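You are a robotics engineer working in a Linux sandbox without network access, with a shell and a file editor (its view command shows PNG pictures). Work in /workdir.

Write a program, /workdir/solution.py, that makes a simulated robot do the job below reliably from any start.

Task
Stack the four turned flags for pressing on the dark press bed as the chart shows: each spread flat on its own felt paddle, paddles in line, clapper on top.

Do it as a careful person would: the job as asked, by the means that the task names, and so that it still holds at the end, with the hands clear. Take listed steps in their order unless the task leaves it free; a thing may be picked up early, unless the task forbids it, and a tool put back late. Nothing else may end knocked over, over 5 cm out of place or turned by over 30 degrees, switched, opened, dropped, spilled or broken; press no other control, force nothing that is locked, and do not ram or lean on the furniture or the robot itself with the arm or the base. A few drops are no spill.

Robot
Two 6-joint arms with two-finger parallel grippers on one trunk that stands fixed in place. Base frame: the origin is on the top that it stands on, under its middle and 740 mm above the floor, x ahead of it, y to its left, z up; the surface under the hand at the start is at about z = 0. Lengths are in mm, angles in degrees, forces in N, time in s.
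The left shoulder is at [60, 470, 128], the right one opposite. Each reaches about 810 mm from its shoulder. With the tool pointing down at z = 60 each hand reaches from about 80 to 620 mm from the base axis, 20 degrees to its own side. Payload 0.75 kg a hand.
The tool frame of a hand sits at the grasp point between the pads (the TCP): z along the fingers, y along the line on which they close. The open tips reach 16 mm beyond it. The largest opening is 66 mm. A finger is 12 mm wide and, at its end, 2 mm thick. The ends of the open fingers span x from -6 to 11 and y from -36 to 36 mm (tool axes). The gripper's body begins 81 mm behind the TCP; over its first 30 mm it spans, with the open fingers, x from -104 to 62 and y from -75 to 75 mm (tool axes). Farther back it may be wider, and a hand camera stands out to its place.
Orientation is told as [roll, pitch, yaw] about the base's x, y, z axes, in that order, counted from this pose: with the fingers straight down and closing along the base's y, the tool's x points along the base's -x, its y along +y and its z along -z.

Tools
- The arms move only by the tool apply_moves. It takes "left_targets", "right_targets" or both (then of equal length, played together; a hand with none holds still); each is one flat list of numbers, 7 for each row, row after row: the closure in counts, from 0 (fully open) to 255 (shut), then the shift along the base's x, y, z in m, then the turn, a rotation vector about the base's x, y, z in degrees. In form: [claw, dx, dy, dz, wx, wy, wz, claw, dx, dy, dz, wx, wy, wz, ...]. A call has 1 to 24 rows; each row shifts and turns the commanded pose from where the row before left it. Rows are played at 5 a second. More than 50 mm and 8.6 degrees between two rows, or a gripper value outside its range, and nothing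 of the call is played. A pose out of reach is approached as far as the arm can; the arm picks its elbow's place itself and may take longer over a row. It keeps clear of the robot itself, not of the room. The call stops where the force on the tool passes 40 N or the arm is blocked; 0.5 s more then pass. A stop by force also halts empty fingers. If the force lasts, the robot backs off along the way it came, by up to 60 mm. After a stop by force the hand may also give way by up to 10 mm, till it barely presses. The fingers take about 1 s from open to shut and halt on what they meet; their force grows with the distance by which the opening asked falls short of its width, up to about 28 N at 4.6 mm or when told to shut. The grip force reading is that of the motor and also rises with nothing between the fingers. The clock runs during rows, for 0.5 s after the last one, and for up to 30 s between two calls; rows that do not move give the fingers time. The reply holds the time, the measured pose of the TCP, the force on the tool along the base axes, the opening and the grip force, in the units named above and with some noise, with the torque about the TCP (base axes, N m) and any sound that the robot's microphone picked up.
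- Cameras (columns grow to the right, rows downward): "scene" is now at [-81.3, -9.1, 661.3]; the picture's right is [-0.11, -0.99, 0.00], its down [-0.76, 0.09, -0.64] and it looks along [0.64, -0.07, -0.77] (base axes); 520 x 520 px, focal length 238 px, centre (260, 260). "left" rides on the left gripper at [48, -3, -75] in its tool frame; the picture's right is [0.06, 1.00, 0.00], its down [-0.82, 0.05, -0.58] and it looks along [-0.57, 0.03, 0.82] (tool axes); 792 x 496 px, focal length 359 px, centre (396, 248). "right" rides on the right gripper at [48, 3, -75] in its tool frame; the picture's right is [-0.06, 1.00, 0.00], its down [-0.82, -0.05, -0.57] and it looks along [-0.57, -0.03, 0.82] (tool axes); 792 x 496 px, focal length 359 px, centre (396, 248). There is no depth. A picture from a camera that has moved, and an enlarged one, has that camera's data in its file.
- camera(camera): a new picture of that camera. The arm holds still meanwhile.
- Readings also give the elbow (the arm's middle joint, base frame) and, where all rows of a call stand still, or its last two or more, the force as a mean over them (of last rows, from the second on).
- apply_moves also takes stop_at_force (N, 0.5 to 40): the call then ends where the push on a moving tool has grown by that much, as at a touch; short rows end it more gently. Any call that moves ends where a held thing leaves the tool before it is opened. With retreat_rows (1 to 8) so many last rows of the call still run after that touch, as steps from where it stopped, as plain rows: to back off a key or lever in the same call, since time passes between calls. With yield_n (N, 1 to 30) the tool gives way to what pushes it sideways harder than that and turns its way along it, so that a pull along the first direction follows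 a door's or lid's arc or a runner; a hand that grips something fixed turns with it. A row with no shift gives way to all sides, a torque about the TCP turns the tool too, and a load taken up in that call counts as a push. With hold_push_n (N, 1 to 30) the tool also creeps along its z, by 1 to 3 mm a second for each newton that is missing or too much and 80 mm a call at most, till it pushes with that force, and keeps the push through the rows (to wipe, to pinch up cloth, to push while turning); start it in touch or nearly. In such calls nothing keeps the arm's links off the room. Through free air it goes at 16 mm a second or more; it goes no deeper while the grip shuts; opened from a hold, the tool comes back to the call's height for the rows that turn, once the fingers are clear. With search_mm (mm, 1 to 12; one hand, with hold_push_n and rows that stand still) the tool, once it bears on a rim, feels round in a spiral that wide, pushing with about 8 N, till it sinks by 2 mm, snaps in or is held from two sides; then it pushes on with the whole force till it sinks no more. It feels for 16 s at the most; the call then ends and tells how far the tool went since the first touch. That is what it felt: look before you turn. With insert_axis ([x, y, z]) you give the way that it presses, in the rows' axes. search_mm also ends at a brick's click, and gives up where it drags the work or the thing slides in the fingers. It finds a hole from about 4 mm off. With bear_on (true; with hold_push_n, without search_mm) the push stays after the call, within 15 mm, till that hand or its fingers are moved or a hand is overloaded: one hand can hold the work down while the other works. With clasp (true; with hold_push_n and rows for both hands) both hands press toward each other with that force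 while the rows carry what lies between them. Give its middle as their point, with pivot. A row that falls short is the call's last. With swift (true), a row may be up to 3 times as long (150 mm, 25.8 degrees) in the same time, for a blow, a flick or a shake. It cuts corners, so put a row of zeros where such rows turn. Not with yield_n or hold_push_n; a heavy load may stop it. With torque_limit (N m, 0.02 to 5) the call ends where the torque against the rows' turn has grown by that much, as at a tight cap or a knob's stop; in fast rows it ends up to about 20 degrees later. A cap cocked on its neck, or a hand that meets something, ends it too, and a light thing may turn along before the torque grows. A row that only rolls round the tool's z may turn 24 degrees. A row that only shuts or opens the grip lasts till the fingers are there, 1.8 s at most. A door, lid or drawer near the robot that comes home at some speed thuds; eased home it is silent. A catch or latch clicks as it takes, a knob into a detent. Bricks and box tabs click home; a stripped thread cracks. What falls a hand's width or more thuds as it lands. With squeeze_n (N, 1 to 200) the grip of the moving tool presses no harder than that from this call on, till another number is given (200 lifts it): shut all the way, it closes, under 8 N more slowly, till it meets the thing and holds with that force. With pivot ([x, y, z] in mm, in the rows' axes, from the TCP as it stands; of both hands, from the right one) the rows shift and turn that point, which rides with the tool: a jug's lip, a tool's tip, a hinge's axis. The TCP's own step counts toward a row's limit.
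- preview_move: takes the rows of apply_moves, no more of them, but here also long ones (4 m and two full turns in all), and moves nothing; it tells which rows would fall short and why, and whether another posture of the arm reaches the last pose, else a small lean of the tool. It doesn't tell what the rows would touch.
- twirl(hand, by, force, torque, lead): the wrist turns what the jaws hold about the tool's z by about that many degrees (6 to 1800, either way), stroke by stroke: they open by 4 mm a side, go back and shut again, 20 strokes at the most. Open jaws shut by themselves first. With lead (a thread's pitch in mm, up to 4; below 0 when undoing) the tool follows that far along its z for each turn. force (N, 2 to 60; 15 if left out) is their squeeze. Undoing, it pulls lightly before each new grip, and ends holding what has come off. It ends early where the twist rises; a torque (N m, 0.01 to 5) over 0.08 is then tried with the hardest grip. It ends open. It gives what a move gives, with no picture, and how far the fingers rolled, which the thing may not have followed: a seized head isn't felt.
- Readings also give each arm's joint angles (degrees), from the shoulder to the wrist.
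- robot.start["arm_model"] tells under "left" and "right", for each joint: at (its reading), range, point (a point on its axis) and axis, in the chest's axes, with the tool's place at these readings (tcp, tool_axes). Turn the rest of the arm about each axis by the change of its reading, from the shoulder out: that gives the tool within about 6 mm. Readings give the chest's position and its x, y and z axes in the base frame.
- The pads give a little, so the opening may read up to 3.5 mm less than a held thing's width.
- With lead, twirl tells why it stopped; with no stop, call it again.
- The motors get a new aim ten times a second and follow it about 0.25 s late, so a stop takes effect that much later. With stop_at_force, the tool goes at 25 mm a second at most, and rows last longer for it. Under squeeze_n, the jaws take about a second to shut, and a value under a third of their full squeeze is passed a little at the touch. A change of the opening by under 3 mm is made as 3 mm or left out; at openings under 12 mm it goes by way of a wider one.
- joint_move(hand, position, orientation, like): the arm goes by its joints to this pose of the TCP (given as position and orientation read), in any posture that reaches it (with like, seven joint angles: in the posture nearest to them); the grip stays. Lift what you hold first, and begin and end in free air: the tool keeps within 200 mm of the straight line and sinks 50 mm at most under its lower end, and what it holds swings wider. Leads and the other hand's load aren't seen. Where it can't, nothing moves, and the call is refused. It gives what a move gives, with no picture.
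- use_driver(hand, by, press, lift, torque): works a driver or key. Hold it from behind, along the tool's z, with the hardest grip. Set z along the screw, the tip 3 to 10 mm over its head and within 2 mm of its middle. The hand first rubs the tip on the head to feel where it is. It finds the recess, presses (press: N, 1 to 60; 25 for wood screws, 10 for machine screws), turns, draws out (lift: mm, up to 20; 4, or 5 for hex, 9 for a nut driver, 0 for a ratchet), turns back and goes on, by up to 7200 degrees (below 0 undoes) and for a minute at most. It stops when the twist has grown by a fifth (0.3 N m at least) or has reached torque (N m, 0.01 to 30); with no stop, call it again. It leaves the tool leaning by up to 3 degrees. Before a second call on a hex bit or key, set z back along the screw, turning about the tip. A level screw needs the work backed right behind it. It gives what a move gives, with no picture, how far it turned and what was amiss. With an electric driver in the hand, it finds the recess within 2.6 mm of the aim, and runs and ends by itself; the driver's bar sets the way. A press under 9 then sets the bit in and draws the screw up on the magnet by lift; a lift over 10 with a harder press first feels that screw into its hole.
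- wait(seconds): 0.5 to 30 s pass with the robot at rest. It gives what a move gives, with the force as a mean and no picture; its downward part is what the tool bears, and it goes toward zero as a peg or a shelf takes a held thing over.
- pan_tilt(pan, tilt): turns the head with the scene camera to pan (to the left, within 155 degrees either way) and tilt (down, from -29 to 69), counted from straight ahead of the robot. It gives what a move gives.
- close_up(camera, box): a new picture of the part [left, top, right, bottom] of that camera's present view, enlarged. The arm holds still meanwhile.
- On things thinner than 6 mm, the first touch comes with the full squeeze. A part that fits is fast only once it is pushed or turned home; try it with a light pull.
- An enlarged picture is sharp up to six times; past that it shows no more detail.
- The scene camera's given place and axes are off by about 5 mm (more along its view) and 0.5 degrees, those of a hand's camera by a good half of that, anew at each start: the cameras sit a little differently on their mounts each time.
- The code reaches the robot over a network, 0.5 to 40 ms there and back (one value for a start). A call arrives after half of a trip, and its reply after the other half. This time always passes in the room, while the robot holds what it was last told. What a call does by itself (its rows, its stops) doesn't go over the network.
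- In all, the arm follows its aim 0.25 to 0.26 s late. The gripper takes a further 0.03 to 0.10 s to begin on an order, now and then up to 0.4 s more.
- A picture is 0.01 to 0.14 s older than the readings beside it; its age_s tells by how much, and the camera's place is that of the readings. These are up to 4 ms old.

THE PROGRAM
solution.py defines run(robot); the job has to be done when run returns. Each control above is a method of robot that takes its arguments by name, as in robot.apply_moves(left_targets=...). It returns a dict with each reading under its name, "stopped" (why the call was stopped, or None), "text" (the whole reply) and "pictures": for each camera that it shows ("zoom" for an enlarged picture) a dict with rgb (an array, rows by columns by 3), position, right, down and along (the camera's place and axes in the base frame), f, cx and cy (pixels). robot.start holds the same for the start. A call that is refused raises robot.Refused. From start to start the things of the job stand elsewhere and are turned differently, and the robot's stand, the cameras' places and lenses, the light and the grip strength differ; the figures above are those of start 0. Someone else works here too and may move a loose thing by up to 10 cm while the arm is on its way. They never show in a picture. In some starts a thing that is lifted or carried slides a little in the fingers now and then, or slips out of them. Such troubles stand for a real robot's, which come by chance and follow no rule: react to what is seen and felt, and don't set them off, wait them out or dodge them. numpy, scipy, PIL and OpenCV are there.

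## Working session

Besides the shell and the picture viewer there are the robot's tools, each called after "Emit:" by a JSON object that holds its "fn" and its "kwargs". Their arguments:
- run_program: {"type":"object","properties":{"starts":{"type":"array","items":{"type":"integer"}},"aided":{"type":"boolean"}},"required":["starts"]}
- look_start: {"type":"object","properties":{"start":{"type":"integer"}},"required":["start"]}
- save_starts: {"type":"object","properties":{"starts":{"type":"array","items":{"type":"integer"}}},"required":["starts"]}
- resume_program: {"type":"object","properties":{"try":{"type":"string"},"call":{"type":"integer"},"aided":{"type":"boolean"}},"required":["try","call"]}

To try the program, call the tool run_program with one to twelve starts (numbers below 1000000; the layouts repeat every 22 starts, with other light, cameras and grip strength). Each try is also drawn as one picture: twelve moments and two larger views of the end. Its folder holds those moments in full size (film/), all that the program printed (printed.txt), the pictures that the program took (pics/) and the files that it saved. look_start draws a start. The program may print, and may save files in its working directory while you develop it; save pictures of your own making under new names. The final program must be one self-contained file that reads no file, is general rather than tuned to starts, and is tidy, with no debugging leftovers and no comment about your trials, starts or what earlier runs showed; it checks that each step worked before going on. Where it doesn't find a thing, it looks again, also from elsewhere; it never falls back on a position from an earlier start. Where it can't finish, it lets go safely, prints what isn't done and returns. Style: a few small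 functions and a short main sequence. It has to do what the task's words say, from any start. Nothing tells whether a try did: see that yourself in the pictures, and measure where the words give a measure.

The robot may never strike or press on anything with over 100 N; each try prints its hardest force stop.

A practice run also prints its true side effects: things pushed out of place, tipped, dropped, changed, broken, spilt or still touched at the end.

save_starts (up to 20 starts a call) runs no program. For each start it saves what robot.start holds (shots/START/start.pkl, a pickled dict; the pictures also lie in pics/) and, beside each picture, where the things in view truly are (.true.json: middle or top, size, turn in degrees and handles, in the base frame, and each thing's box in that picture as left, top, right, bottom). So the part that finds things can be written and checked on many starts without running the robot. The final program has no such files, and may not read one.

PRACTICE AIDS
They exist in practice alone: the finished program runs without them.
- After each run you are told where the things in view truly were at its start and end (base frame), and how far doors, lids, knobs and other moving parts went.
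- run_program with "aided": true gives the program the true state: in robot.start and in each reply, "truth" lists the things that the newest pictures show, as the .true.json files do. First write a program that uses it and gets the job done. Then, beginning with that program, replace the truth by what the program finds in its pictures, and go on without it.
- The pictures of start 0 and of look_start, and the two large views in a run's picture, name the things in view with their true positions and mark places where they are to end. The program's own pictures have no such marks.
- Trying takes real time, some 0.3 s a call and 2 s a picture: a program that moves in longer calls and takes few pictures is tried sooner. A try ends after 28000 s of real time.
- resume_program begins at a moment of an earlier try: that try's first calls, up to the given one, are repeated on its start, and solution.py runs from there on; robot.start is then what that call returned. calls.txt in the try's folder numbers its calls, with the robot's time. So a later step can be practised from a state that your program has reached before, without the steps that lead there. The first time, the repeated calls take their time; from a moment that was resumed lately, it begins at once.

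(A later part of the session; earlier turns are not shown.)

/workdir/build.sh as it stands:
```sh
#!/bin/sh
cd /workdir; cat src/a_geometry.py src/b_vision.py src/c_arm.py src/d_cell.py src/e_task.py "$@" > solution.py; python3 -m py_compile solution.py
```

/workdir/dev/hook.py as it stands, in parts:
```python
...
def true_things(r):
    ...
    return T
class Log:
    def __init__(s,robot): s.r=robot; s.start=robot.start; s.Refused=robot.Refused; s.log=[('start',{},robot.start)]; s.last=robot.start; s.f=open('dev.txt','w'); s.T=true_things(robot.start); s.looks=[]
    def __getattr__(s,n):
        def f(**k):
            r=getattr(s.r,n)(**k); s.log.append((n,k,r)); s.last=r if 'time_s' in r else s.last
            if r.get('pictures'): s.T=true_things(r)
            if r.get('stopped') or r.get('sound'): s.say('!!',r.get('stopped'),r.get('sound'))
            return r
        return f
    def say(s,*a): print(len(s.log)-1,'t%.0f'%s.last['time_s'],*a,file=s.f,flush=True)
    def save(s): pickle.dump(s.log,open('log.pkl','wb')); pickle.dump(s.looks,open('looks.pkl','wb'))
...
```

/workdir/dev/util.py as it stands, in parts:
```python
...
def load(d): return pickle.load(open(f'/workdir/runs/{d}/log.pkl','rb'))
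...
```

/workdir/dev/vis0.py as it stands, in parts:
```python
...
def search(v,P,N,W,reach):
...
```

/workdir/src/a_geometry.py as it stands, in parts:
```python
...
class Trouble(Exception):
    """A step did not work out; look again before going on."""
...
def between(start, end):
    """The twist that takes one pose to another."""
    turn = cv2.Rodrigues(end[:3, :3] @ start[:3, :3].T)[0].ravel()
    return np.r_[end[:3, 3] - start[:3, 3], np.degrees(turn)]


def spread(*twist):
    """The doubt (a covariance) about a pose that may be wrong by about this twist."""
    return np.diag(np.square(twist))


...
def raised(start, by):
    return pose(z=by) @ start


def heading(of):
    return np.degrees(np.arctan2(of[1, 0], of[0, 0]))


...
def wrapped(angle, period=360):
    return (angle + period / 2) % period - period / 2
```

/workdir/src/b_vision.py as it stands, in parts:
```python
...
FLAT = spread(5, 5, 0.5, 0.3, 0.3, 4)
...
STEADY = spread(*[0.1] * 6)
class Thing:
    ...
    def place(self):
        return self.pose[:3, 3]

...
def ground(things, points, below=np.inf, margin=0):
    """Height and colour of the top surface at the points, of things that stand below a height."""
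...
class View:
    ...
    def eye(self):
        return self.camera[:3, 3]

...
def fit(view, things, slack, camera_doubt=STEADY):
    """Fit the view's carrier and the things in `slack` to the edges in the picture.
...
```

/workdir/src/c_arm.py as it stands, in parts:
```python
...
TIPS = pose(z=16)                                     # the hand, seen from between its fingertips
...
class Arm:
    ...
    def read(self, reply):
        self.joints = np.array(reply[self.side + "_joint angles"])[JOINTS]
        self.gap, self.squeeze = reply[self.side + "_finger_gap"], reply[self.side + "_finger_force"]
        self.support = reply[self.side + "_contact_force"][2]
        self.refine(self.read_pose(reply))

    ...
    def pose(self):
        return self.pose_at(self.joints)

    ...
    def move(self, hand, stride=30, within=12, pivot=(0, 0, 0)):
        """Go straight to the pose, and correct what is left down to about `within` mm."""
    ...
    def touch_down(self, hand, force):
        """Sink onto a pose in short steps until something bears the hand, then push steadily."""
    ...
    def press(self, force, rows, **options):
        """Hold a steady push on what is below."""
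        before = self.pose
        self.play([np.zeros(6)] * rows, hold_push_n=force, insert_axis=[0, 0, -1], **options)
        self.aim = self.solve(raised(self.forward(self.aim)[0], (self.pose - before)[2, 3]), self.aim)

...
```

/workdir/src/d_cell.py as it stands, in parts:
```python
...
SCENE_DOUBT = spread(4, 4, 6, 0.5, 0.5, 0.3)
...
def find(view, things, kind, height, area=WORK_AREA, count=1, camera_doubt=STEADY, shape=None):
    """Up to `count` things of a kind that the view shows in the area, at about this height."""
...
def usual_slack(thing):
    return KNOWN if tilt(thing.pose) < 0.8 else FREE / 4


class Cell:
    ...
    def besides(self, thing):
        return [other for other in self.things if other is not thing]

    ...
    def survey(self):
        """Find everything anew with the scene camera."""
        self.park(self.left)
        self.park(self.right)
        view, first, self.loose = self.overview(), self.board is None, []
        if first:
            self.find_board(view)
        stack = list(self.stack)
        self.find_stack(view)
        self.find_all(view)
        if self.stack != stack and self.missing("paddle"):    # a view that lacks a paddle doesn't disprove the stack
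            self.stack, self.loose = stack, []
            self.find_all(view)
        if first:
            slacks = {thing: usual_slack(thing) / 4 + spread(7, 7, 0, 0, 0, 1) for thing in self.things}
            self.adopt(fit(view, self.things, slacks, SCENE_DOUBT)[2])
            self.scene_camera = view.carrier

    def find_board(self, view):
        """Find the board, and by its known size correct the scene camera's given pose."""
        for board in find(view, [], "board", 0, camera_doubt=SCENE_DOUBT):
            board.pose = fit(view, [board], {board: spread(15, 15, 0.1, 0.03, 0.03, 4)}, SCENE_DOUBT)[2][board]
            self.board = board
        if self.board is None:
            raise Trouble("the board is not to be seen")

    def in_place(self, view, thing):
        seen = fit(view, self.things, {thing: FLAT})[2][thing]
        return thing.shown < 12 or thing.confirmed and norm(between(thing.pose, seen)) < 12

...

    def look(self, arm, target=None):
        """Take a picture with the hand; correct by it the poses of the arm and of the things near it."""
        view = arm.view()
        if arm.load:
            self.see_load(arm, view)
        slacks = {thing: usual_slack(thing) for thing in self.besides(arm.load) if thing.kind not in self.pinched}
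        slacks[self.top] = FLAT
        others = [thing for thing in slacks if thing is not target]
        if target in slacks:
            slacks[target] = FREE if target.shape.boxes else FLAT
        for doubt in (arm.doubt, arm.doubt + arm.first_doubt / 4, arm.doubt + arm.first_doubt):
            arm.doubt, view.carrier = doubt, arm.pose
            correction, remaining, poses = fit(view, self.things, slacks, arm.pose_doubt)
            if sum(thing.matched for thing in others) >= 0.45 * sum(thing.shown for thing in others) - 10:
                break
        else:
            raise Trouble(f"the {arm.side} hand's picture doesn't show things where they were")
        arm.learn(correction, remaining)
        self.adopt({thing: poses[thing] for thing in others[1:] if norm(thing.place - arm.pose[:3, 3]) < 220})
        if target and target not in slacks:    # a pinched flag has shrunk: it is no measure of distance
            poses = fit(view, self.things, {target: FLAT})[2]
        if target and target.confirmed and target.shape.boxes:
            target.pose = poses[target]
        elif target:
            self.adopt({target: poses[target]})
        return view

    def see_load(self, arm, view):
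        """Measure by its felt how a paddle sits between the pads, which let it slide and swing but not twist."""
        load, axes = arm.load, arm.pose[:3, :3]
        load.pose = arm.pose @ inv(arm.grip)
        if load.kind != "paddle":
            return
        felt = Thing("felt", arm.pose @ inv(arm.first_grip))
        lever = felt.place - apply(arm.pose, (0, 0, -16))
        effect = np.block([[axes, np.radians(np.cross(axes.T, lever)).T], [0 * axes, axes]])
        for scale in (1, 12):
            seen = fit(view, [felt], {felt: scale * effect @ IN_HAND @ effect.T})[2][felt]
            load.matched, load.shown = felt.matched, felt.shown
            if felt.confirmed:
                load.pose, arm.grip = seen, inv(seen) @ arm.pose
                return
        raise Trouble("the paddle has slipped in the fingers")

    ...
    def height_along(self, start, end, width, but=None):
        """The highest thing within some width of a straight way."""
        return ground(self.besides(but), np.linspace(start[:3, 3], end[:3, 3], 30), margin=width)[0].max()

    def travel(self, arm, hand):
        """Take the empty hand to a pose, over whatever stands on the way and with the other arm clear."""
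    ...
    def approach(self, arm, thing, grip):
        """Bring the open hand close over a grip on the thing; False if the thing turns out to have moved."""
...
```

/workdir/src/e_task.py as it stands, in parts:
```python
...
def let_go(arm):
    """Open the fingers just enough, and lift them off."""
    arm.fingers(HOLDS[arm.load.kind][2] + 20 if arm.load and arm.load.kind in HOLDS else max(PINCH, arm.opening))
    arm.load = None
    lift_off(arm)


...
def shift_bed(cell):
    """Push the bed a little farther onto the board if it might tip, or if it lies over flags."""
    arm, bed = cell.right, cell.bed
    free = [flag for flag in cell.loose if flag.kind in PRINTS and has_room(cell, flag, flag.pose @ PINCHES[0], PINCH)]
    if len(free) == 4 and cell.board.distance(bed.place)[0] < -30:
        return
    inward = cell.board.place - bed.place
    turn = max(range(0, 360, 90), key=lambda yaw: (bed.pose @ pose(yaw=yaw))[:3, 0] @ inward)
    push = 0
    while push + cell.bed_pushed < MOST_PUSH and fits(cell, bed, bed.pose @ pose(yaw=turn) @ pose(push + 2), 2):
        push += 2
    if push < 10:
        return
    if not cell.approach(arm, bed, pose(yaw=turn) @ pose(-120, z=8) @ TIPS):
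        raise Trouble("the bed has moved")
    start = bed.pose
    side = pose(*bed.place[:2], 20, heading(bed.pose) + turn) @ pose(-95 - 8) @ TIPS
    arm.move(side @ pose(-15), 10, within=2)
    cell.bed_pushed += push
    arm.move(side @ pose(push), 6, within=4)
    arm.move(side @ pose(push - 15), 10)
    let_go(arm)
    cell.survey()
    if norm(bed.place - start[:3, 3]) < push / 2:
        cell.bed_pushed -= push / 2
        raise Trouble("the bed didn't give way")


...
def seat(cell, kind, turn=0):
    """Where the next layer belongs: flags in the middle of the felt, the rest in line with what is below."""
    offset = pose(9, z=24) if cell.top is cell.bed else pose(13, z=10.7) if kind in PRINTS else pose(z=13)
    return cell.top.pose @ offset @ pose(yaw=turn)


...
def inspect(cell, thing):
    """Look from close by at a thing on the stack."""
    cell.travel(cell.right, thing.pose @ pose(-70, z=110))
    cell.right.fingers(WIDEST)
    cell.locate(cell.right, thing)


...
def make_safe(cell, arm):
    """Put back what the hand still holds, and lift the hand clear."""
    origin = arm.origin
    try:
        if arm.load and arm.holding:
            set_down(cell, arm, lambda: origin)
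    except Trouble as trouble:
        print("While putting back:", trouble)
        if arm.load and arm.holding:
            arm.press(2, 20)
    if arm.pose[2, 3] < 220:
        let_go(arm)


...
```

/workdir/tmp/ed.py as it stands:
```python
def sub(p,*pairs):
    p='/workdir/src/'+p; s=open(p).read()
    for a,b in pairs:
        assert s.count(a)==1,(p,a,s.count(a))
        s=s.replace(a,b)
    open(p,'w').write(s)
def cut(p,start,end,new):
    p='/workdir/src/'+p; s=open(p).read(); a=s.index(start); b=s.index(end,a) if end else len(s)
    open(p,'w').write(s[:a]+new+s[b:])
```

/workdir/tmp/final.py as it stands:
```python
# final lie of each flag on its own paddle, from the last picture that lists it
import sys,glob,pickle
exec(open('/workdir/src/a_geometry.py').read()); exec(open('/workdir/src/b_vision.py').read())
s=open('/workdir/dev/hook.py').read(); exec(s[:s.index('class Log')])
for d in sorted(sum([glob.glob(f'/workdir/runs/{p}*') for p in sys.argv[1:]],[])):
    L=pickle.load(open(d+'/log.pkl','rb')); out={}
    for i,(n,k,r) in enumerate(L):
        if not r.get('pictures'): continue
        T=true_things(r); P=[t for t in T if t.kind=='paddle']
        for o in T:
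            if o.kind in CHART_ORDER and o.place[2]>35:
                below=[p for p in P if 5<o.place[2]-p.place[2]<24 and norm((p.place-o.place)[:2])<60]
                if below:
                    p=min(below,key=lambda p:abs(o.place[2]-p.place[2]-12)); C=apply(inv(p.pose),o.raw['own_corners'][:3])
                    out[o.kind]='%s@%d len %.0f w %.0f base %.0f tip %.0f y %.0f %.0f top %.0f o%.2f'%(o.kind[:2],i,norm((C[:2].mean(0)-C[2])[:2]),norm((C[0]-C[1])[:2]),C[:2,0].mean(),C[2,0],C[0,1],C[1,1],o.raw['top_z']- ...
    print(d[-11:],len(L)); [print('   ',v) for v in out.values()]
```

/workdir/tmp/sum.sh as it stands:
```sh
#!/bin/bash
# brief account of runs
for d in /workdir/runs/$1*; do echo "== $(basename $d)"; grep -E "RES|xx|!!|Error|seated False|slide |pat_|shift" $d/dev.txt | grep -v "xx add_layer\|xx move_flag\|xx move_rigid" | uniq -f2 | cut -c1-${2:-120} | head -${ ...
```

View /workdir/tmp/a.png

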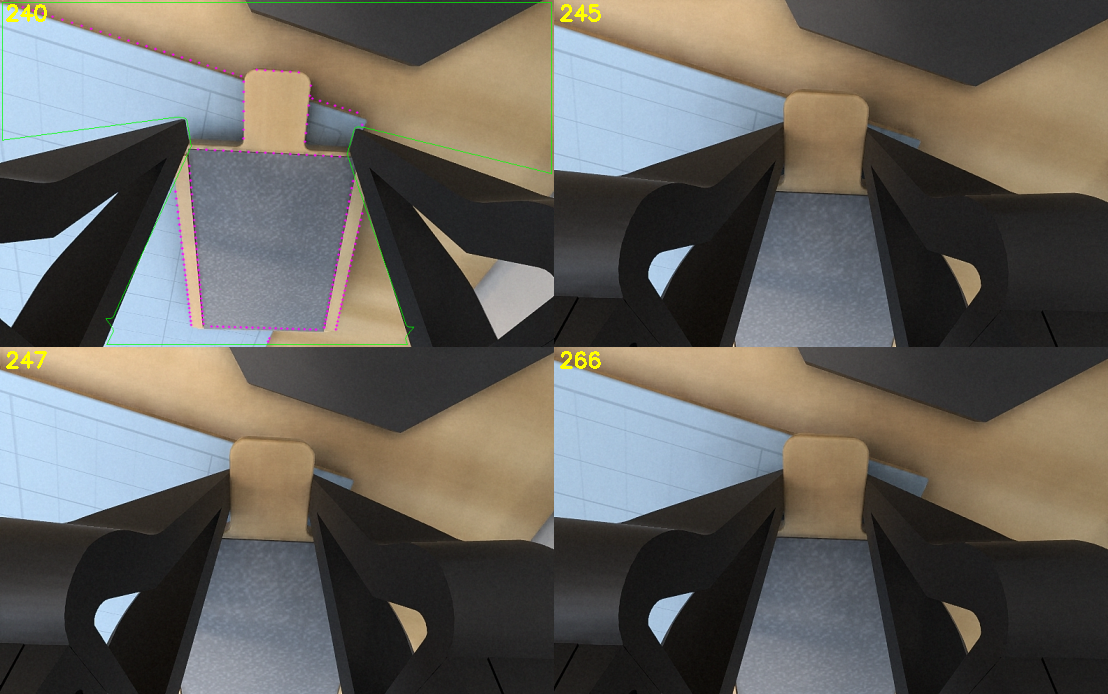

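```bash
cd /workdir && python3 - <<'E'
import pickle,numpy as np,glob
for d,side,rng in [('034_start0','right',range(78,83)),('034_start0','right',range(296,303)),('034_start1','right',range(102,106)),('034_start2','left',range(112,118))]:
    L=pickle.load(open(f'/workdir/runs/{d}/log.pkl','rb')); print(d,[ (i,k.get('squeeze_n'),r[side+'_finger_gap'],r[side+'_finger_force']) for i,(n,k,r) in enumerate(L) if i in rng and n=='apply_moves'])
for d in sorted(glob.glob('/workdir/runs/03[24]*')):
    L=pickle.load(open(d+'/log.pkl','rb')); print(d[-11:],[ round(r[s+'_finger_force']) for n,k,r in L if n=='apply_moves' for s in ('left','right') if k.get(s+'_targets',[0])[0]==255 and len(k[s+'_targets'])==7 and r[s+'_finger_gap']>20 and not any(k[s+'_targets'][1:])], sum('left the tool' in str(r.get('stopped')) for n,k,r in L))
E
```

```text
034_start0 [(78, None, 54.1, 0.1), (79, None, 54.2, 0.9), (80, 200, 29.1, 27.8), (81, None, 0.0, 21.8), (82, 200, 50.2, 0.2)]
034_start0 [(296, None, 50.0, 0.1), (297, 200, 23.6, 28.0), (298, None, 23.6, 27.5), (299, None, 23.6, 27.9), (301, None, 0.0, 20.1), (302, 200, 46.2, 0.0)]
034_start1 [(102, None, 53.8, 0.0), (103, 200, 29.2, 32.4), (104, None, 0.0, 25.3), (105, 200, 50.5, 0.0)]
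034_start2 [(112, None, 54.0, 0.1), (113, 200, 29.2, 21.4), (114, None, 29.2, 21.4), (116, None, 0.0, 16.4), (117, 200, 50.0, 0.1)]
/032_start0 [28, 28, 28] 0
032_start18 [33, 33, 33, 33] 0
/032_start2 [21, 21, 21, 21] 0
/032_start3 [33, 33, 33, 33, 33, 33, 33, 33, 33] 0
/032_start4 [27, 27, 27, 28, 27, 27, 28, 27] 0
/032_start7 [33, 33, 33, 33, 34, 32, 33, 33] 0
/034_start0 [28, 28, 28, 28, 28, 28, 28, 28, 28, 29] 2
/034_start1 [33, 33, 32, 33, 33, 33, 33, 33, 33, 33] 1
034_start18 [33, 34, 33, 33, 33, 33, 33, 33, 33] 0
/034_start2 [20, 20, 21, 21, 21, 21, 21, 21, 21, 21] 1
```

```bash
cd /workdir && for s in 0 2 18; do grep -B1 "DONE paddle\|DONE clapper" runs/034_start$s/dev.txt | grep seated | cut -d' ' -f6- | tr -s ' ' | tr '\n' ' '; echo; done; p(){ awk -v a=$2 -v b=$3 '$1>=a && $1<=b' runs/$1/dev.txt | grep -v "step\|xx follow\|xx move\|xx add\|xx check\|    move" | cut -c1-${4:-150}; echo; }; p 034_start18 316 352 170; p 034_start2 68 84
```

```text
True [ 1.2 -0.5 0. 0. 0. 0.1] True [ 3.5 0.2 0. 0. 0. -2. ] True [3.3 1. 0. 0. 0. 0.7] True [3.3 0.5 0. 0. 0. 0.6] True [-1.6 -1.5 0. 0. 0. 0.3] 
True [ 2.9 0.4 0. 0. 0. -0.3] True [0.9 1.1 0. 0. 0. 0.3] True [0.5 0.8 0. 0. 0. 0.3] True [ 1.6 -0.1 0. 0. 0. 0.1] True [ 4.8 0.4 0. 0. 0. 179.8] 
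True [ 1.7 -6.6 0. 0. 0. 0.2] True [-1.1 1.2 0. 0. 0. 0.2] True [3.1 0.7 0. 0. 0. 0.6] True [-0.3 0.5 0. 0. 0. -0. ] True [ -3.7 0.4 0. 0. 0. 179.6] 
316 t380   look r [-0.1  0.7 -0.5  0.1  0.   0. ] 485/594 forest 63/66 (358 -281 86|-7 t0.0) err[5 -10 -0|1] T 1.0
316 t380   RES forest [[47, -38, 12], [49, 36, 14], [-46, -2, 13]] 1.0 63/66
316 t380   seated True [ 2.3 -0.6  0.   0.   0.   1. ]
316 t380 DONE forest 8
316 t380 move_rigid left clapper (297 212 25|1 t0.0) grip (0 0 52|0 t0.0) to (240 0 12|0 t0.0)
319 t387   look l [-0.8 -3.3 -1.1  1.1 -0.7 -0. ] 349/362 clapper 0/61 (297 212 25|1 t0.0) err[-144 174 13|90] T0 
319 t387   xx locate the clapper is not where it was
324 t391 survey stack 8 boa(340 29 -0|1 t0.0) bed(335 -272 12|-8 t0.0) pad(350 -269 36|-9 t0.0) dee(361 -281 47|-10 t0.0) pad(343 -282 49|-9 t0.0) hol(356 -280 60|-7 t0.0
324 t391 move_rigid right clapper (451 28 12|91 t0.0) grip (-9 0 51|0 t35.0) to (343 -278 88|172 t0.0)
327 t397   look r [  9.6  17.7 -13.1  -0.3   1.9  -0.4] 344/397 clapper 49/58 (458 15 22|92 t2.8) err[17 -23 10|1] T0 
329 t398   look r [-1.   0.1  2.7 -0.3 -0.6 -0.2] 339/391 clapper 54/63 (458 15 20|92 t2.7) err[17 -23 8|1] T0 
332 t402   hold gap 23.5
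335 t404   look r [-0.1  1.5  0.2  0.1  0.   0.1] 288/304 clapper 54/63 (457 16 98|92 t3.7) err[9 -22 8|0] T1 
335 t404   grip change [0. 0. 0. 0. 0. 0.] gap 23.5
338 t409   look r [-5.1  1.2  3.3  0.8  0.4  0.5] 304/320 clapper 54/63 (340 -278 118|172 t1.1) err[31 -3 12|0] T8 
338 t409   grip change [0. 0. 0. 0. 0. 0.] gap 23.5
342 t412   look r [-1.6  1.8  0.6  0.2 -0.1 -0.1] 309/325 clapper 54/63 (341 -277 103|172 t0.2) err[31 -3 13|0] T4 
342 t412   grip change [0. 0. 0. 0. 0. 0.] gap 23.5
346 t415     press (350 -279 150|172 t35.2) gap 23.5 F [-6.2, -2.9, -3.7]
350 t419   look r [ 1.3 -2.5 -0.1 -0.1 -0.2  0.4] 367/386 clapper 30/57 (343 -278 88|172 t0.0) err[34 -5 1|0] T0 
350 t419   seated False [-24.3  -5.8   0.    0.    0.  179.6]
350 t419   seated False [-24.3  -5.8   0.    0.    0.  179.6]
350 t419 move_rigid right clapper (318 -281 88|172 t0.0) grip (0 0 52|0 t0.0) to (343 -278 88|172 t0.0)
352 t421   look r [-0.2 -3.9  6.5 -0.1 -0.6 -0.3] 386/413 clapper 63/63 (317 -282 88|172 t1.2) err[8 -9 1|0] T0 

68 t85   look r [-1.5 -0.7 -0.5  0.2  0.2 -0. ] 195/198 paddle 22/22 (333 -263 77|-42 t0.8) err[-3 3 1|-1] T1 
68 t85   grip change [-0. -0. -0.  0.  0. -0.] gap 29.2
72 t88   look r [ 0.1  0.2 -0.3  0.   0.1 -0. ] 182/184 paddle 22/22 (331 -263 63|-41 t0.1) err[-4 1 1|-0] T0 
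72 t88   grip change [ 0.  0.  0. -0.  0.  0.] gap 29.2
78 t93     press (264 -205 67|-41 t11.7) gap 29.2 F [-1.1, -0.8, 1.5]
82 t96   look r [ 0.2  0.2 -0.4  0.2  0.1  0.1] 242/254 paddle 153/176 (331 -264 49|-41 t0.7) err[-3 1 0|-0] T0 
82 t96   seated True [0.9 1.1 0.  0.  0.  0.3]
82 t96 DONE paddle 3
82 t96 move_flag right holly (256 -393 -0|-3 t0.0) grip (10 0 16|90 t0.0) to (341 -273 60|-41 t0.0)
```

```bash
cd /workdir && cat > tmp/bias.py <<'E'
# true offset of each paddle/clapper from the one below, right after release; and the grip used
import sys,glob,pickle,re
exec(open('/workdir/src/a_geometry.py').read()); exec(open('/workdir/src/b_vision.py').read())
s=open('/workdir/dev/hook.py').read(); exec(s[:s.index('class Log')])
ALL={}
for d in sorted(sum([glob.glob(f'/workdir/runs/{p}*') for p in sys.argv[1:]],[])):
    L=pickle.load(open(d+'/log.pkl','rb')); out=[]; grip=None
    for l in open(d+'/dev.txt'):
        if m:=re.search(r'move_rigid right (\w+) .* grip \(.*\|(\S+) t(\S+)\) to \(\S+ \S+ (\S+)\|',l): grip=m.groups()
        if (m:=re.match(r'(\d+) t\d+ +seated \w+ \[(.*)\]',l)) and grip:
            T=[t for t in true_things(L[int(m.group(1))][2]) if t.kind in('paddle','clapper') and t.place[2]>30]; T.sort(key=lambda t:t.place[2])
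            if len(T)>1:
                e=between(np.eye(4),inv(T[-2].pose)@T[-1].pose); me=np.array(m.group(2).split(),float)
                out.append('%s%s/%s(%.0f %.0f %.0f)m(%.0f %.0f)'%(grip[0][0],grip[1],grip[2][:-2],e[0],e[1],wrapped(e[5],180),me[0],me[1])); ALL.setdefault(grip[0],[]).append((e[0],e[1],me[0],me[1]))
            grip=None
    print(d[-11:],*out)
for k,v in ALL.items(): print(k,np.median(v,0),np.std(v,0))
E
python3 tmp/bias.py 032 034
```

```text
/032_start0 p0/12(-3 -5 -2)m(0 -5) p0/0(-2 -3 -2)m(-2 -1)
032_start18 p0/24(-1 -2 -1)m(6 1) p0/0(-2 -1 0)m(0 -1)
/032_start2 p0/0(0 2 1)m(2 0) p0/0(0 1 0)m(2 1)
/032_start3 p0/12(1 -1 0)m(2 -0) p0/0(-2 0 0)m(-1 -0) p0/0(-1 6 4)m(3 5) p0/0(-3 -1 1)m(1 -0) c0/0(-1 -1 -1)m(-0 -2)
/032_start4 p0/0(0 1 0)m(2 0) p0/0(0 1 0)m(4 1) p0/0(-0 -1 1)m(1 0) c0/0(-3 4 0)m(-2 3)
/032_start7 p0/24(3 1 0)m(5 0) p0/0(-3 1 0)m(-0 0) p0/0(-1 -2 0)m(1 -1) c0/0(-2 1 0)m(-1 -0)
/034_start0 p0/12(1 -0 0)m(4 0) p0/0(0 4 0)m(3 1) p0/0(-1 1 0)m(3 0) c0/0(-3 -5 0)m(-2 -6) c0/0(-2 -0 1)m(-2 -2)
/034_start1 p0/0(-1 2 0)m(-0 -0) p0/0(-0 3 -1)m(-0 0)
034_start18 p0/0(-2 2 1)m(-1 1) p0/0(1 0 0)m(3 1) p0/0(-3 2 0)m(-0 0) c0/35(-26 -10 1)m(-24 -6) c0/0(-2 -0 0)m(-4 0)
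/034_start2 p0/12(-3 2 1)m(1 1) p0/0(-1 2 0)m(0 1) p0/0(-1 1 1)m(2 -0) c0/24(3 0 0)m(5 0)
paddle [-0.7  1.   1.3  0.3] [1.4 2.1 1.9 1.5]
clapper [-2.2 -0.4 -1.7 -0.8] [8.5 4.1 8.1 2.9]
```

```bash
cd /workdir && python3 - <<'E'
exec(open('tmp/ed.py').read())
sub('d_cell.py',
('''        if first:
            self.find_board(view)
''','''        if first or not self.in_place(view, self.board, 4):
            self.find_board(view, SCENE_DOUBT if first else STEADY)
'''),
('''    def find_board(self, view):
        """Find the board, and by its known size correct the scene camera's given pose."""
        for board in find(view, [], "board", 0, camera_doubt=SCENE_DOUBT):
            board.pose = fit(view, [board], {board: spread(15, 15, 0.1, 0.03, 0.03, 4)}, SCENE_DOUBT)[2][board]
''','''    def find_board(self, view, camera_doubt):
        """Find the board, and by its known size correct the scene camera's given pose."""
        for board in find(view, [], "board", 0, camera_doubt=camera_doubt):
            board.pose = fit(view, [board], {board: spread(15, 15, 0.1, 0.03, 0.03, 4)}, camera_doubt)[2][board]
'''),
('''    def in_place(self, view, thing):
''','''    def in_place(self, view, thing, within=12):
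'''),
('norm(between(thing.pose, seen)) < 12','norm(between(thing.pose, seen)) < within'),
('''        slacks = {thing: usual_slack(thing) for thing in self.besides(arm.load) if thing.kind not in self.pinched}
        slacks[self.top] = FLAT
''','''        slacks = {thing: FLAT if thing is self.top else usual_slack(thing) for thing in self.landmarks(arm)}
'''),
('''    def look(self, arm, target=None):''','''    def landmarks(self, arm):
        """What a hand can go by: neither its load, nor flags shrunk by a pinch, nor covered paddles."""
        things = self.besides(arm.load)
        covered = [thing for thing in self.stack if ground(things, thing.place)[0] > thing.place[2] + 20]
        return [thing for thing in things if thing.kind not in self.pinched and thing not in covered]

    def look(self, arm, target=None):'''),
('''    # a pinched flag has shrunk: it is no measure of distance
''','\n'),
('''            if felt.confirmed:
                load.pose''','''            if felt.matched >= 0.55 * felt.shown:
                load.pose'''))
cut('e_task.py','''    if not cell.approach(arm, bed, pose(yaw=turn)''','''    cell.survey()
    if norm(bed.place''','''    lean = pose(pitch=-22) @ TIPS    # fingertips first: the fingers' backs would wedge the bed down
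    if not cell.approach(arm, bed, pose(yaw=turn) @ pose(-120, z=8) @ lean):
        raise Trouble("the bed has moved")
    start = bed.pose
    side = pose(*bed.place[:2], 20, heading(bed.pose) + turn) @ pose(-100)
    arm.move(side @ pose(-15) @ lean, 10, within=2)
    cell.bed_pushed += push
    arm.move(side @ pose(push, z=4) @ lean, 6)
    arm.move(side @ pose(push - 30, z=14) @ lean, 10)
    let_go(arm)
''')
sub('e_task.py',
('''    cell.travel(cell.right, thing.pose @ pose(-70, z=110))''','''    cell.travel(cell.right, seat(cell, thing.kind) @ pose(-70, z=110))'''),
('''            arm.press(2, 20)
''','''            load = arm.pose @ inv(arm.grip)
            arm.touch_down(raised(arm.pose, cell.height_along(load, load, 30, arm.load) - load[2, 3]), 2)
'''))
E
sed -n '/^def shift_bed/,/^# ---/p' src/e_task.py; ./build.sh dev/hook.py
```

```text
def shift_bed(cell):
    """Push the bed a little farther onto the board if it might tip, or if it lies over flags."""
    arm, bed = cell.right, cell.bed
    free = [flag for flag in cell.loose if flag.kind in PRINTS and has_room(cell, flag, flag.pose @ PINCHES[0], PINCH)]
    if len(free) == 4 and cell.board.distance(bed.place)[0] < -30:
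        return
    inward = cell.board.place - bed.place
    turn = max(range(0, 360, 90), key=lambda yaw: (bed.pose @ pose(yaw=yaw))[:3, 0] @ inward)
    push = 0
    while push + cell.bed_pushed < MOST_PUSH and fits(cell, bed, bed.pose @ pose(yaw=turn) @ pose(push + 2), 2):
        push += 2
    if push < 10:
        return
    lean = pose(pitch=-22) @ TIPS    # fingertips first: the fingers' backs would wedge the bed down
    if not cell.approach(arm, bed, pose(yaw=turn) @ pose(-120, z=8) @ lean):
        raise Trouble("the bed has moved")
    start = bed.pose
    side = pose(*bed.place[:2], 20, heading(bed.pose) + turn) @ pose(-100)
    arm.move(side @ pose(-15) @ lean, 10, within=2)
    cell.bed_pushed += push
    arm.move(side @ pose(push, z=4) @ lean, 6)
    arm.move(side @ pose(push - 30, z=14) @ lean, 10)
    let_go(arm)
    cell.survey()
    if norm(bed.place - start[:3, 3]) < push / 2:
        cell.bed_pushed -= push / 2
        raise Trouble("the bed didn't give way")


# ---------------------------------------------------------------- the job
```

Emit:
{"fn": "run_program", "kwargs": {"starts": [1,5,13,16,14,19], "aided": true}}

```text
start 1: the program ran to its end; ended at 485 s after 408 calls; force stops 0; side effects: none; picture: runs/035_start1/film.png
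truly, at the start (base frame, mm): felt paddle middle [231.0, -19.0, 19.0], turned 116.0 degrees; felt paddle middle [291.0, 142.0, 19.0], turned -90.0 degrees; felt paddle middle [291.0, 272.0, 19.0], turned -90.0 degrees; felt paddle middle [265.0, 456.0, 19.0], turned -76.0 degrees; turned deer flag middle [394.0, -455.0, 1.0], its own corners [[420.0, -493.0, 1.0], [420.0, -417.0, 1.0], [320.0, -455.0, 1.0], [320.0, -455.0, 1.0]], 100% lying open; turned holly flag middle [267.0, -346.0, 1.0], its own corners [[291.0, -385.0, 1.0], [294.0, -310.0, 1.0], [193.0, -343.0, 0.0], [193.0, -343.0, 0.0]], 100% lying open; turned forest flag middle [259.0, -471.0, 1.0], its own corners [[272.0, -514.0, 1.0], [296.0, -443.0, 1.0], [189.0, -449.0, 0.0], [189.0, -449.0, 0.0]], 100% lying open; wooden clapper middle [456.0, 77.0, 40.0], turned 0.0 degrees; dark press bed middle [344.0, -260.0, 23.0], turned 159.0 degrees; blue project board middle [351.0, 107.0, 6.0], turned -90.0 degrees; pressing chart middle [625.0, 100.0, 133.0], turned -90.0 degrees
truly, at the end (base frame, mm): felt paddle middle [344.0, -217.0, 42.0], turned -104.0 degrees; felt paddle middle [342.0, -215.0, 55.0], turned -103.0 degrees; felt paddle middle [342.0, -214.0, 68.0], turned -103.0 degrees; felt paddle middle [343.0, -213.0, 82.0], turned -103.0 degrees; turned forest flag middle [389.0, -223.0, 87.0], its own corners [[409.0, -264.0, 87.0], [421.0, -190.0, 88.0], [318.0, -211.0, 87.0], [318.0, -211.0, 87.0]], 100% lying open; wooden clapper middle [363.0, -218.0, 116.0], turned -103.0 degrees; dark press bed middle [349.0, -220.0, 23.0], turned 167.0 degrees; blue project board middle [353.0, 113.0, 6.0], turned -90.0 degrees
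The stack is complete.

start 5: the program ran to its end; ended at 142 s after 46 calls; force stops 0; side effects: none; picture: runs/035_start5/film.png
truly, at the start (base frame, mm): felt paddle middle [283.0, -87.0, 19.0], turned -111.0 degrees; felt paddle middle [286.0, 65.0, 19.0], turned -90.0 degrees; felt paddle middle [287.0, 195.0, 19.0], turned -90.0 degrees; felt paddle middle [287.0, 325.0, 19.0], turned -90.0 degrees; turned deer flag middle [394.0, -505.0, 1.0], its own corners [[420.0, -543.0, 1.0], [420.0, -467.0, 1.0], [320.0, -505.0, 1.0], [320.0, -505.0, 1.0]], 100% lying open; turned holly flag middle [267.0, -396.0, 1.0], its own corners [[291.0, -435.0, 1.0], [294.0, -360.0, 1.0], [193.0, -393.0, 0.0], [193.0, -393.0, 0.0]], 100% lying open; turned star flag middle [395.0, -394.0, 1.0], its own corners [[422.0, -432.0, 1.0], [420.0, -356.0, 1.0], [322.0, -394.0, 0.0], [322.0, -394.0, 0.0]], 100% lying open; turned forest flag middle [259.0, -521.0, 1.0], its own corners [[272.0, -565.0, 1.0], [295.0, -493.0, 1.0], [189.0, -500.0, 0.0], [189.0, -500.0, 0.0]], 100% lying open; wooden clapper middle [451.0, 56.0, 40.0], turned -101.0 degrees; dark press bed middle [311.0, -313.0, 23.0], turned -87.0 degrees
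truly, at the end (base frame, mm): felt paddle middle [283.0, -87.0, 19.0], turned -111.0 degrees; felt paddle middle [286.0, 65.0, 19.0], turned -90.0 degrees; felt paddle middle [287.0, 195.0, 19.0], turned -90.0 degrees; felt paddle middle [287.0, 325.0, 19.0], turned -90.0 degrees; turned deer flag middle [394.0, -505.0, 1.0], its own corners [[420.0, -543.0, 1.0], [420.0, -467.0, 1.0], [320.0, -505.0, 1.0], [320.0, -505.0, 1.0]], 100% lying open; turned holly flag middle [267.0, -396.0, 1.0], its own corners [[291.0, -435.0, 1.0], [294.0, -360.0, 1.0], [193.0, -393.0, 0.0], [193.0, -393.0, 0.0]], 100% lying open; turned star flag middle [395.0, -394.0, 1.0], its own corners [[422.0, -432.0, 1.0], [420.0, -356.0, 1.0], [322.0, -394.0, 0.0], [322.0, -394.0, 0.0]], 100% lying open; turned forest flag middle [259.0, -521.0, 1.0], its own corners [[272.0, -565.0, 1.0], [295.0, -493.0, 1.0], [189.0, -500.0, 0.0], [189.0, -500.0, 0.0]], 100% lying open; wooden clapper middle [451.0, 56.0, 40.0], turned -101.0 degrees; dark press bed middle [311.0, -313.0, 23.0], turned -87.0 degrees
Looking again: the right hand's picture doesn't show things where they were
Looking again: the right hand's picture doesn't show things where they were
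Looking again: the right hand's picture doesn't show things where they were
Looking again: the bed is not where it was
Looking again: the right hand's picture doesn't show things where they were
Not stacked: paddle, deer, paddle, holly, paddle, star, paddle, forest, clapper

start 13: the program ran to its end; ended at 130 s after 55 calls; force stops 0; side effects: none; picture: runs/035_start13/film.png
truly, at the start (base frame, mm): felt paddle middle [290.0, -62.0, 19.0], turned -90.0 degrees; felt paddle middle [291.0, 68.0, 19.0], turned -90.0 degrees; felt paddle middle [321.0, 221.0, 19.0], turned 94.0 degrees; felt paddle middle [251.0, 384.0, 19.0], turned -108.0 degrees; turned deer flag middle [394.0, -505.0, 1.0], its own corners [[420.0, -543.0, 1.0], [420.0, -467.0, 1.0], [320.0, -505.0, 1.0], [320.0, -505.0, 1.0]], 100% lying open; turned holly flag middle [267.0, -396.0, 1.0], its own corners [[291.0, -435.0, 1.0], [294.0, -360.0, 1.0], [194.0, -393.0, 0.0], [194.0, -393.0, 0.0]], 100% lying open; turned star flag middle [395.0, -394.0, 1.0], its own corners [[422.0, -432.0, 1.0], [421.0, -356.0, 1.0], [322.0, -394.0, 0.0], [322.0, -394.0, 0.0]], 100% lying open; turned forest flag middle [259.0, -521.0, 1.0], its own corners [[272.0, -564.0, 1.0], [296.0, -493.0, 1.0], [189.0, -499.0, 0.0], [189.0, -499.0, 0.0]], 100% lying open; wooden clapper middle [452.0, 55.0, 40.0], turned -161.0 degrees; dark press bed middle [364.0, -302.0, 23.0], turned 177.0 degrees
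truly, at the end (base frame, mm): felt paddle middle [290.0, -62.0, 19.0], turned -90.0 degrees; felt paddle middle [291.0, 68.0, 19.0], turned -90.0 degrees; felt paddle middle [321.0, 221.0, 19.0], turned 94.0 degrees; felt paddle middle [251.0, 384.0, 19.0], turned -108.0 degrees; turned deer flag middle [394.0, -505.0, 1.0], its own corners [[420.0, -543.0, 1.0], [420.0, -467.0, 1.0], [320.0, -505.0, 1.0], [320.0, -505.0, 1.0]], 100% lying open; turned holly flag middle [267.0, -396.0, 1.0], its own corners [[291.0, -435.0, 1.0], [294.0, -360.0, 1.0], [194.0, -393.0, 0.0], [194.0, -393.0, 0.0]], 100% lying open; turned star flag middle [395.0, -394.0, 1.0], its own corners [[422.0, -432.0, 1.0], [421.0, -356.0, 1.0], [322.0, -394.0, 0.0], [322.0, -394.0, 0.0]], 100% lying open; turned forest flag middle [259.0, -521.0, 1.0], its own corners [[272.0, -564.0, 1.0], [296.0, -493.0, 1.0], [189.0, -499.0, 0.0], [189.0, -499.0, 0.0]], 100% lying open; wooden clapper middle [452.0, 55.0, 40.0], turned -161.0 degrees; dark press bed middle [364.0, -302.0, 23.0], turned 177.0 degrees
Looking again: the bed is not where it was
Looking again: the bed is not where it was
Looking again: the bed is not where it was
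Looking again: the bed is not where it was
Looking again: the bed is not where it was
Not stacked: paddle, deer, paddle, holly, paddle, star, paddle, forest, clapper

start 16: the program ran to its end; ended at 379 s after 306 calls; force stops 0; side effects: none; picture: runs/035_start16/film.png
truly, at the start (base frame, mm): felt paddle middle [283.0, -41.0, 19.0], turned -90.0 degrees; felt paddle middle [283.0, 89.0, 19.0], turned -90.0 degrees; felt paddle middle [282.0, 219.0, 19.0], turned -90.0 degrees; felt paddle middle [294.0, 429.0, 19.0], turned -5.0 degrees; turned deer flag middle [394.0, -505.0, 1.0], its own corners [[420.0, -543.0, 1.0], [420.0, -467.0, 1.0], [320.0, -505.0, 1.0], [320.0, -505.0, 1.0]], 100% lying open; turned holly flag middle [267.0, -396.0, 1.0], its own corners [[291.0, -435.0, 1.0], [294.0, -360.0, 1.0], [194.0, -393.0, 0.0], [194.0, -393.0, 0.0]], 100% lying open; turned star flag middle [395.0, -394.0, 1.0], its own corners [[422.0, -432.0, 1.0], [421.0, -356.0, 1.0], [322.0, -394.0, 0.0], [322.0, -394.0, 0.0]], 100% lying open; turned forest flag middle [259.0, -521.0, 1.0], its own corners [[272.0, -564.0, 1.0], [296.0, -493.0, 1.0], [189.0, -499.0, 0.0], [189.0, -499.0, 0.0]], 100% lying open; wooden clapper middle [446.0, -97.0, 40.0], turned 104.0 degrees; dark press bed middle [372.0, -296.0, 23.0], turned 104.0 degrees
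truly, at the end (base frame, mm): felt paddle middle [366.0, -269.0, 42.0], turned -83.0 degrees; felt paddle middle [365.0, -269.0, 55.0], turned -82.0 degrees; felt paddle middle [364.0, -269.0, 68.0], turned -82.0 degrees; felt paddle middle [363.0, -269.0, 81.0], turned -82.0 degrees; wooden clapper middle [377.0, -266.0, 116.0], turned 100.0 degrees; dark press bed middle [374.0, -269.0, 23.0], turned 98.0 degrees
The stack is complete.

start 14: the program ran to its end; ended at 424 s after 354 calls; force stops 0; side effects: none; picture: runs/035_start14/film.png
truly, at the start (base frame, mm): felt paddle middle [290.0, -45.0, 19.0], turned -90.0 degrees; felt paddle middle [169.0, 95.0, 16.0], turned -93.0 degrees; felt paddle middle [290.0, 215.0, 19.0], turned -90.0 degrees; felt paddle middle [276.0, 395.0, 19.0], turned -113.0 degrees; turned deer flag middle [394.0, -505.0, 1.0], its own corners [[420.0, -543.0, 1.0], [420.0, -467.0, 1.0], [320.0, -505.0, 1.0], [320.0, -505.0, 1.0]], 100% lying open; turned holly flag middle [267.0, -396.0, 1.0], its own corners [[291.0, -435.0, 1.0], [294.0, -360.0, 1.0], [194.0, -393.0, 0.0], [194.0, -393.0, 0.0]], 100% lying open; turned star flag middle [395.0, -394.0, 1.0], its own corners [[422.0, -432.0, 1.0], [421.0, -356.0, 1.0], [322.0, -394.0, 0.0], [322.0, -394.0, 0.0]], 100% lying open; turned forest flag middle [259.0, -521.0, 1.0], its own corners [[272.0, -564.0, 1.0], [296.0, -493.0, 1.0], [189.0, -499.0, 0.0], [189.0, -499.0, 0.0]], 100% lying open; wooden clapper middle [426.0, 77.0, 40.0], turned -104.0 degrees; dark press bed middle [312.0, -229.0, 24.0], turned 20.0 degrees; blue project board middle [350.0, 50.0, 6.0], turned -90.0 degrees; pressing chart middle [625.0, 50.0, 133.0],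 turned -90.0 degrees
truly, at the end (base frame, mm): felt paddle middle [304.0, -229.0, 43.0], turned -71.0 degrees; felt paddle middle [303.0, -229.0, 56.0], turned -71.0 degrees; felt paddle middle [304.0, -229.0, 69.0], turned -71.0 degrees; felt paddle middle [304.0, -229.0, 82.0], turned -71.0 degrees; wooden clapper middle [320.0, -225.0, 117.0], turned 109.0 degrees; dark press bed middle [312.0, -229.0, 24.0], turned 20.0 degrees
The stack is complete.

start 19: the program ran to its end; ended at 514 s after 413 calls; force stops 0; side effects: none; picture: runs/035_start19/film.png
truly, at the start (base frame, mm): felt paddle middle [279.0, 7.0, 19.0], turned -90.0 degrees; felt paddle middle [179.0, 137.0, 19.0], turned -94.0 degrees; felt paddle middle [279.0, 267.0, 19.0], turned -90.0 degrees; felt paddle middle [237.0, 490.0, 19.0], turned -159.0 degrees; turned deer flag middle [394.0, -455.0, 1.0], its own corners [[420.0, -493.0, 1.0], [420.0, -417.0, 1.0], [320.0, -455.0, 1.0], [320.0, -455.0, 1.0]], 100% lying open; turned holly flag middle [267.0, -346.0, 1.0], its own corners [[291.0, -385.0, 1.0], [294.0, -310.0, 1.0], [193.0, -343.0, 0.0], [193.0, -343.0, 0.0]], 100% lying open; turned star flag middle [395.0, -344.0, 1.0], its own corners [[422.0, -382.0, 1.0], [420.0, -306.0, 1.0], [322.0, -344.0, 0.0], [322.0, -344.0, 0.0]], 100% lying open; turned forest flag middle [259.0, -471.0, 1.0], its own corners [[272.0, -515.0, 1.0], [295.0, -443.0, 1.0], [189.0, -450.0, 0.0], [189.0, -450.0, 0.0]], 100% lying open; wooden clapper middle [444.0, 72.0, 40.0], turned 0.0 degrees; dark press bed middle [339.0, -229.0, 24.0], turned -150.0 degrees; blue project board middle [339.0, 102.0, 6.0], turned -90.0 degrees; pressing chart middle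 [619.0, 136.0, 133.0], turned -90.0 degrees
truly, at the end (base frame, mm): felt paddle middle [317.0, -211.0, 43.0], turned -57.0 degrees; felt paddle middle [278.0, -206.0, 56.0], turned -28.0 degrees; felt paddle middle [317.0, -211.0, 69.0], turned -58.0 degrees; felt paddle middle [314.0, -212.0, 82.0], turned -58.0 degrees; turned forest flag middle [352.0, -189.0, 88.0], its own corners [[392.0, -209.0, 88.0], [357.0, -144.0, 89.0], [291.0, -227.0, 88.0], [291.0, -227.0, 88.0]], 100% lying open; wooden clapper middle [330.0, -207.0, 117.0], turned -59.0 degrees; dark press bed middle [327.0, -205.0, 24.0], turned -146.0 degrees
Looking again: the bed has moved
The stack is complete.
```

```bash
cd /workdir; tmp/sum.sh 035 100 9; python3 tmp/final.py 035; for s in 5 13; do sed -n 1,9p runs/035_start$s/dev.txt | cut -c1-150; done
```

```text
== 035_start1
19 t35 shift_bed 42 (345 -215 12|-13 t0.0)
67 t102   RES deer [[49, -33, 14], [41, 39, 17], [-40, 2, 13]] 0.95 62/66
116 t158   seated False [ 2.9  3.2  4.5  1.  -4.5  1.1]
116 t158 pat_down
134 t176   seated False [4.2 6.  0.  0.  0.  3.4]
186 t228   RES holly [[48, -37, 13], [48, 38, 15], [-44, 1, 13]] 1.0 66/66
237 t286 slide right star (385 -340 -0|0 t0.0) grip (18 -25 16|30 t0.0) to (364 -376 -0|0 t0.0)
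275 t331   RES star [[41, -37, 14], [42, 37, 14], [-10, -9, 13]] 1.0 51/66
352 t422   RES forest [[50, -35, 13], [49, 39, 14], [-37, -4, 14]] 1.0 63/66
402 t480 DONE clapper 9
408 t484 END p[-2  2 13  1] p[-3  3 26  1] p[-2  4 40  1] c[ 1  4 53  1] deer? holly? star? forest[[58, -35, 12], [53, 40, 13], [-43, -4, 12]] 1.0
== 035_start13
13 t23   xx locate the bed is not where it was
13 t23   xx shift_bed the bed is not where it was
22 t45   xx locate the bed is not where it was
22 t45   xx shift_bed the bed is not where it was
31 t68   xx locate the bed is not where it was
31 t68   xx shift_bed the bed is not where it was
40 t92   xx locate the bed is not where it was
40 t92   xx shift_bed the bed is not where it was
49 t114   xx locate the bed is not where it was
55 t120 END p[  1 130   0   0] p[  -5  282    0 -176] p[-40 440   0 -18] c[144 117   0 -71] deer[[112, -481, -11], [112, -405, -11], [12, -443, -11]] 1.0 holly[[-17, -373, -11], [-14, -298, -11], [-114, -331, -12]] 1.0 star[[114, -370, -11], [113, -294, -11], [14, -332, -12]] 1.0 forest[[-36, -502, -11], [-12, -431, -11], [-119, -437, -12]] 1.0
== 035_start14
54 t69   RES deer [[46, -35, 13], [45, 40, 13], [-47, 2, 13]] 1.0 59/66
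129 t159   RES holly [[49, -35, 13], [48, 40, 14], [-40, 2, 15]] 1.0 65/66
212 t259   RES star [[36, -42, 17], [53, 29, 20], [-47, 4, 13]] 1.0 53/66
288 t348   RES forest [[40, -36, 13], [42, 37, 14], [-44, -3, 14]] 1.0 58/66
348 t420 DONE clapper 9
354 t424 END p[-1  0 13  0] p[ 0  0 26  0] p[ 0  0 39  0] c[ -2  -1  53 180] deer? holly? star? forest?
== 035_start16
22 t34 shift_bed 32 (377 -274 12|7 t0.0)
69 t96   RES deer [[46, -37, 12], [47, 36, 14], [-46, 0, 14]] 1.0 61/66
118 t155   RES holly [[42, -36, 26], [50, 30, 16], [-42, 1, 12]] 0.91 46/66
200 t251   RES star [[47, -35, 13], [48, 38, 15], [-46, 2, 13]] 1.0 64/66
271 t341   RES forest [[50, -30, 14], [34, 37, 29], [-45, -6, 13]] 0.99 60/66
299 t369 DONE clapper 9
306 t379 END p[-1  0 13  1] p[-2  1 26  1] p[-3  1 39  1] c[  -7    2   53 -177] deer? holly? star? forest?
== 035_start19
12 t23   xx shift_bed the bed has moved
30 t58 shift_bed 42 (328 -204 12|34 t0.0)
77 t120   RES deer [[46, -38, 13], [45, 37, 13], [-48, -3, 14]] 1.0 63/66
135 t183 slide right holly (259 -346 -0|-3 t0.0) grip (-43 1 16|0 t0.0) to (237 -346 -0|-3 t0.0)
172 t227   RES holly [[40, -36, 14], [39, 37, 13], [-45, -4, 13]] 1.0 56/66
253 t318   RES star [[46, -36, 18], [54, 36, 16], [-38, 2, 13]] 1.0 57/66
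253 t318 slide left paddle (246 477 12|-69 t0.0) grip (30 0 27|0 t0.0) to (262 449 12|-69 t0.0)
354 t446   RES forest [[37, -37, 16], [49, 33, 15], [-41, -4, 12]] 0.97 45/66
407 t510 DONE clapper 9
413 t513 END p[-32  34  13  29] p[ 0  0 26 -1] p[-3  0 39 -1] c[-5 -4 53 -2] deer? holly[[32, -12, 21], [25, 62, 26], [-69, 14, 25]] 1.0 star? forest[[50, -39, 13], [55, 35, 14], [-45, -1, 13]] 1.0
== 035_start5
9 t23   xx look the right hand's picture doesn't show things where they were
9 t23   xx locate the right hand's picture doesn't show things where they were
9 t23   xx shift_bed the right hand's picture doesn't show things where they were
16 t46   xx look the right hand's picture doesn't show things where they were
16 t46   xx locate the right hand's picture doesn't show things where they were
16 t46   xx shift_bed the right hand's picture doesn't show things where they were
23 t70   xx look the right hand's picture doesn't show things where they were
23 t70   xx locate the right hand's picture doesn't show things where they were
23 t70   xx shift_bed the right hand's picture doesn't show things where they were
46 t127 END p[-53 149   0  21] p[-99 271   0  21] p[-145  393    0   21] c[ 88 194   0  10] deer[[273, -377, -11], [246, -306, -11], [166, -377, -11]] 1.0 holly[[114, -322, -11], [90, -251, -11], [8, -318, -12]] 1.0 star[[235, -272, -11], [206, -202, -11], [128, -273, -12]] 1.0 forest[[143, -450, -11], [139, -375, -11], [42, -419, -12]] 1.0
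/035_start1 409
    de@407 len 88 w 61 base 48 tip -40 y -33 29 top 14 o0.93
    ho@407 len 100 w 75 base 53 tip -47 y -37 38 top 14 o1.00
    st@402 len 59 w 76 base 45 tip -11 y -34 41 top 14 o1.00
    fo@408 len 98 w 75 base 55 tip -43 y -35 40 top 13 o1.00
035_start13 56
035_start14 355
    de@353 len 99 w 75 base 48 tip -51 y -35 40 top 13 o1.00
    ho@353 len 98 w 75 base 53 tip -44 y -36 39 top 13 o1.00
    st@353 len 97 w 75 base 47 tip -49 y -41 34 top 13 o1.00
    fo@353 len 98 w 75 base 52 tip -46 y -35 40 top 14 o1.00
035_start16 307
    de@305 len 99 w 75 base 49 tip -50 y -37 37 top 14 o1.00
    ho@305 len 93 w 62 base 49 tip -44 y -32 29 top 14 o1.00
    st@299 len 98 w 76 base 49 tip -49 y -36 40 top 14 o1.00
    fo@305 len 97 w 74 base 45 tip -51 y -33 40 top 14 o1.00
035_start19 414
    de@412 len 98 w 75 base 46 tip -52 y -39 36 top 16 o1.00
    ho@413 len 98 w 75 base 48 tip -42 y -72 -3 top 14 o1.00
    st@412 len 97 w 75 base 50 tip -47 y -39 35 top 14 o1.00
    fo@413 len 98 w 74 base 52 tip -45 y -39 35 top 15 o1.00
/035_start5 47
1 t1     move l (340 450 290|0 t0.0) n1 [ 0.  -2.  -6.7 -0.2  1.2 -0.2] F [7. 2. 3.]
2 t2     move r (340 -450 290|0 t0.0) n1 [ 0.  -0.6 -6.9  0.   1.   0.1] F [7. 1. 4.]
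7 t4 survey stack 0 boa(344 27 -0|-0 t0.0) bed(311 -315 12|3 t0.0) pad(305 323 12|-0 t0.0) pad(304 63 12|-0 t0.0) pad(304 193 12|-0 t0.0) pad(300 -97 
8 t23     move r (318 -469 104|93 t22.0) n1 [-0.2  0.8 -1.4 -0.   0.2  0.1] F [ 0. -0.  4.]
9 t23   xx look the right hand's picture doesn't show things where they were
9 t23   xx locate the right hand's picture doesn't show things where they were
9 t23   xx shift_bed the right hand's picture doesn't show things where they were
10 t25     move r (322 -491 161|93 t22.0) n1 [-0.2  0.2 -0.3 -0.   0.3 -0.2] F [ 1. -0. -5.]
11 t29     move r (340 -450 290|0 t0.0) n1 [ 0.2  0.2 -1.1 -0.4  0.4 -0. ] F [-6. -1. -5.]
1 t2     move l (396 471 265|-0 t0.5) n1 [-0.4  0.4 -3.2  0.   0.7  0.1] F [-6. -0. -5.]
2 t3     move l (340 450 290|0 t0.0) n1 [-0.2 -1.  -4.6  0.1  0.9  0. ] F [7. 0. 4.]
3 t4     move r (340 -450 290|0 t0.0) n1 [ 2.3  0.1 -5.1 -0.3  1.  -0. ] F [6. 0. 4.]
8 t5 survey stack 0 boa(353 29 -0|0 t0.0) bed(368 -305 12|-3 t0.0) pad(306 217 12|-175 t0.0) pad(270 375 12|-18 t0.0) pad(312 64 12|0 t0.0) pad(312 -6
9 t21     move r (360 -459 104|87 t22.0) n1 [-1.1  0.5 -1.3  0.3  0.1  0.2] F [ 1. -0.  4.]
10 t21   look r [ 5.3 -8.5  0.4 -0.2 -0.8  1.1] 722/977 bed 115/132 (370 -308 11|-3 t1.7) err[6 -6 -0|0] T1 
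11 t22     move r (364 -445 81|87 t22.0) n1 [ 0.1  0.9 -1.2  0.1 -0.  -0.1] F [ 1. -1.  4.]
12 t23     move r (364 -445 58|87 t22.0) n1 [-0.6 -0.3 -1.5 -0.  -0.2  0.3] F [ 1. -1.  4.]
13 t23   look r [-2.9 -0.4  0.6 -0.1  0.   0. ] 587/892 bed 60/111 (370 -310 12|-3 t0.0) err[6 -8 1|0] T1 
```

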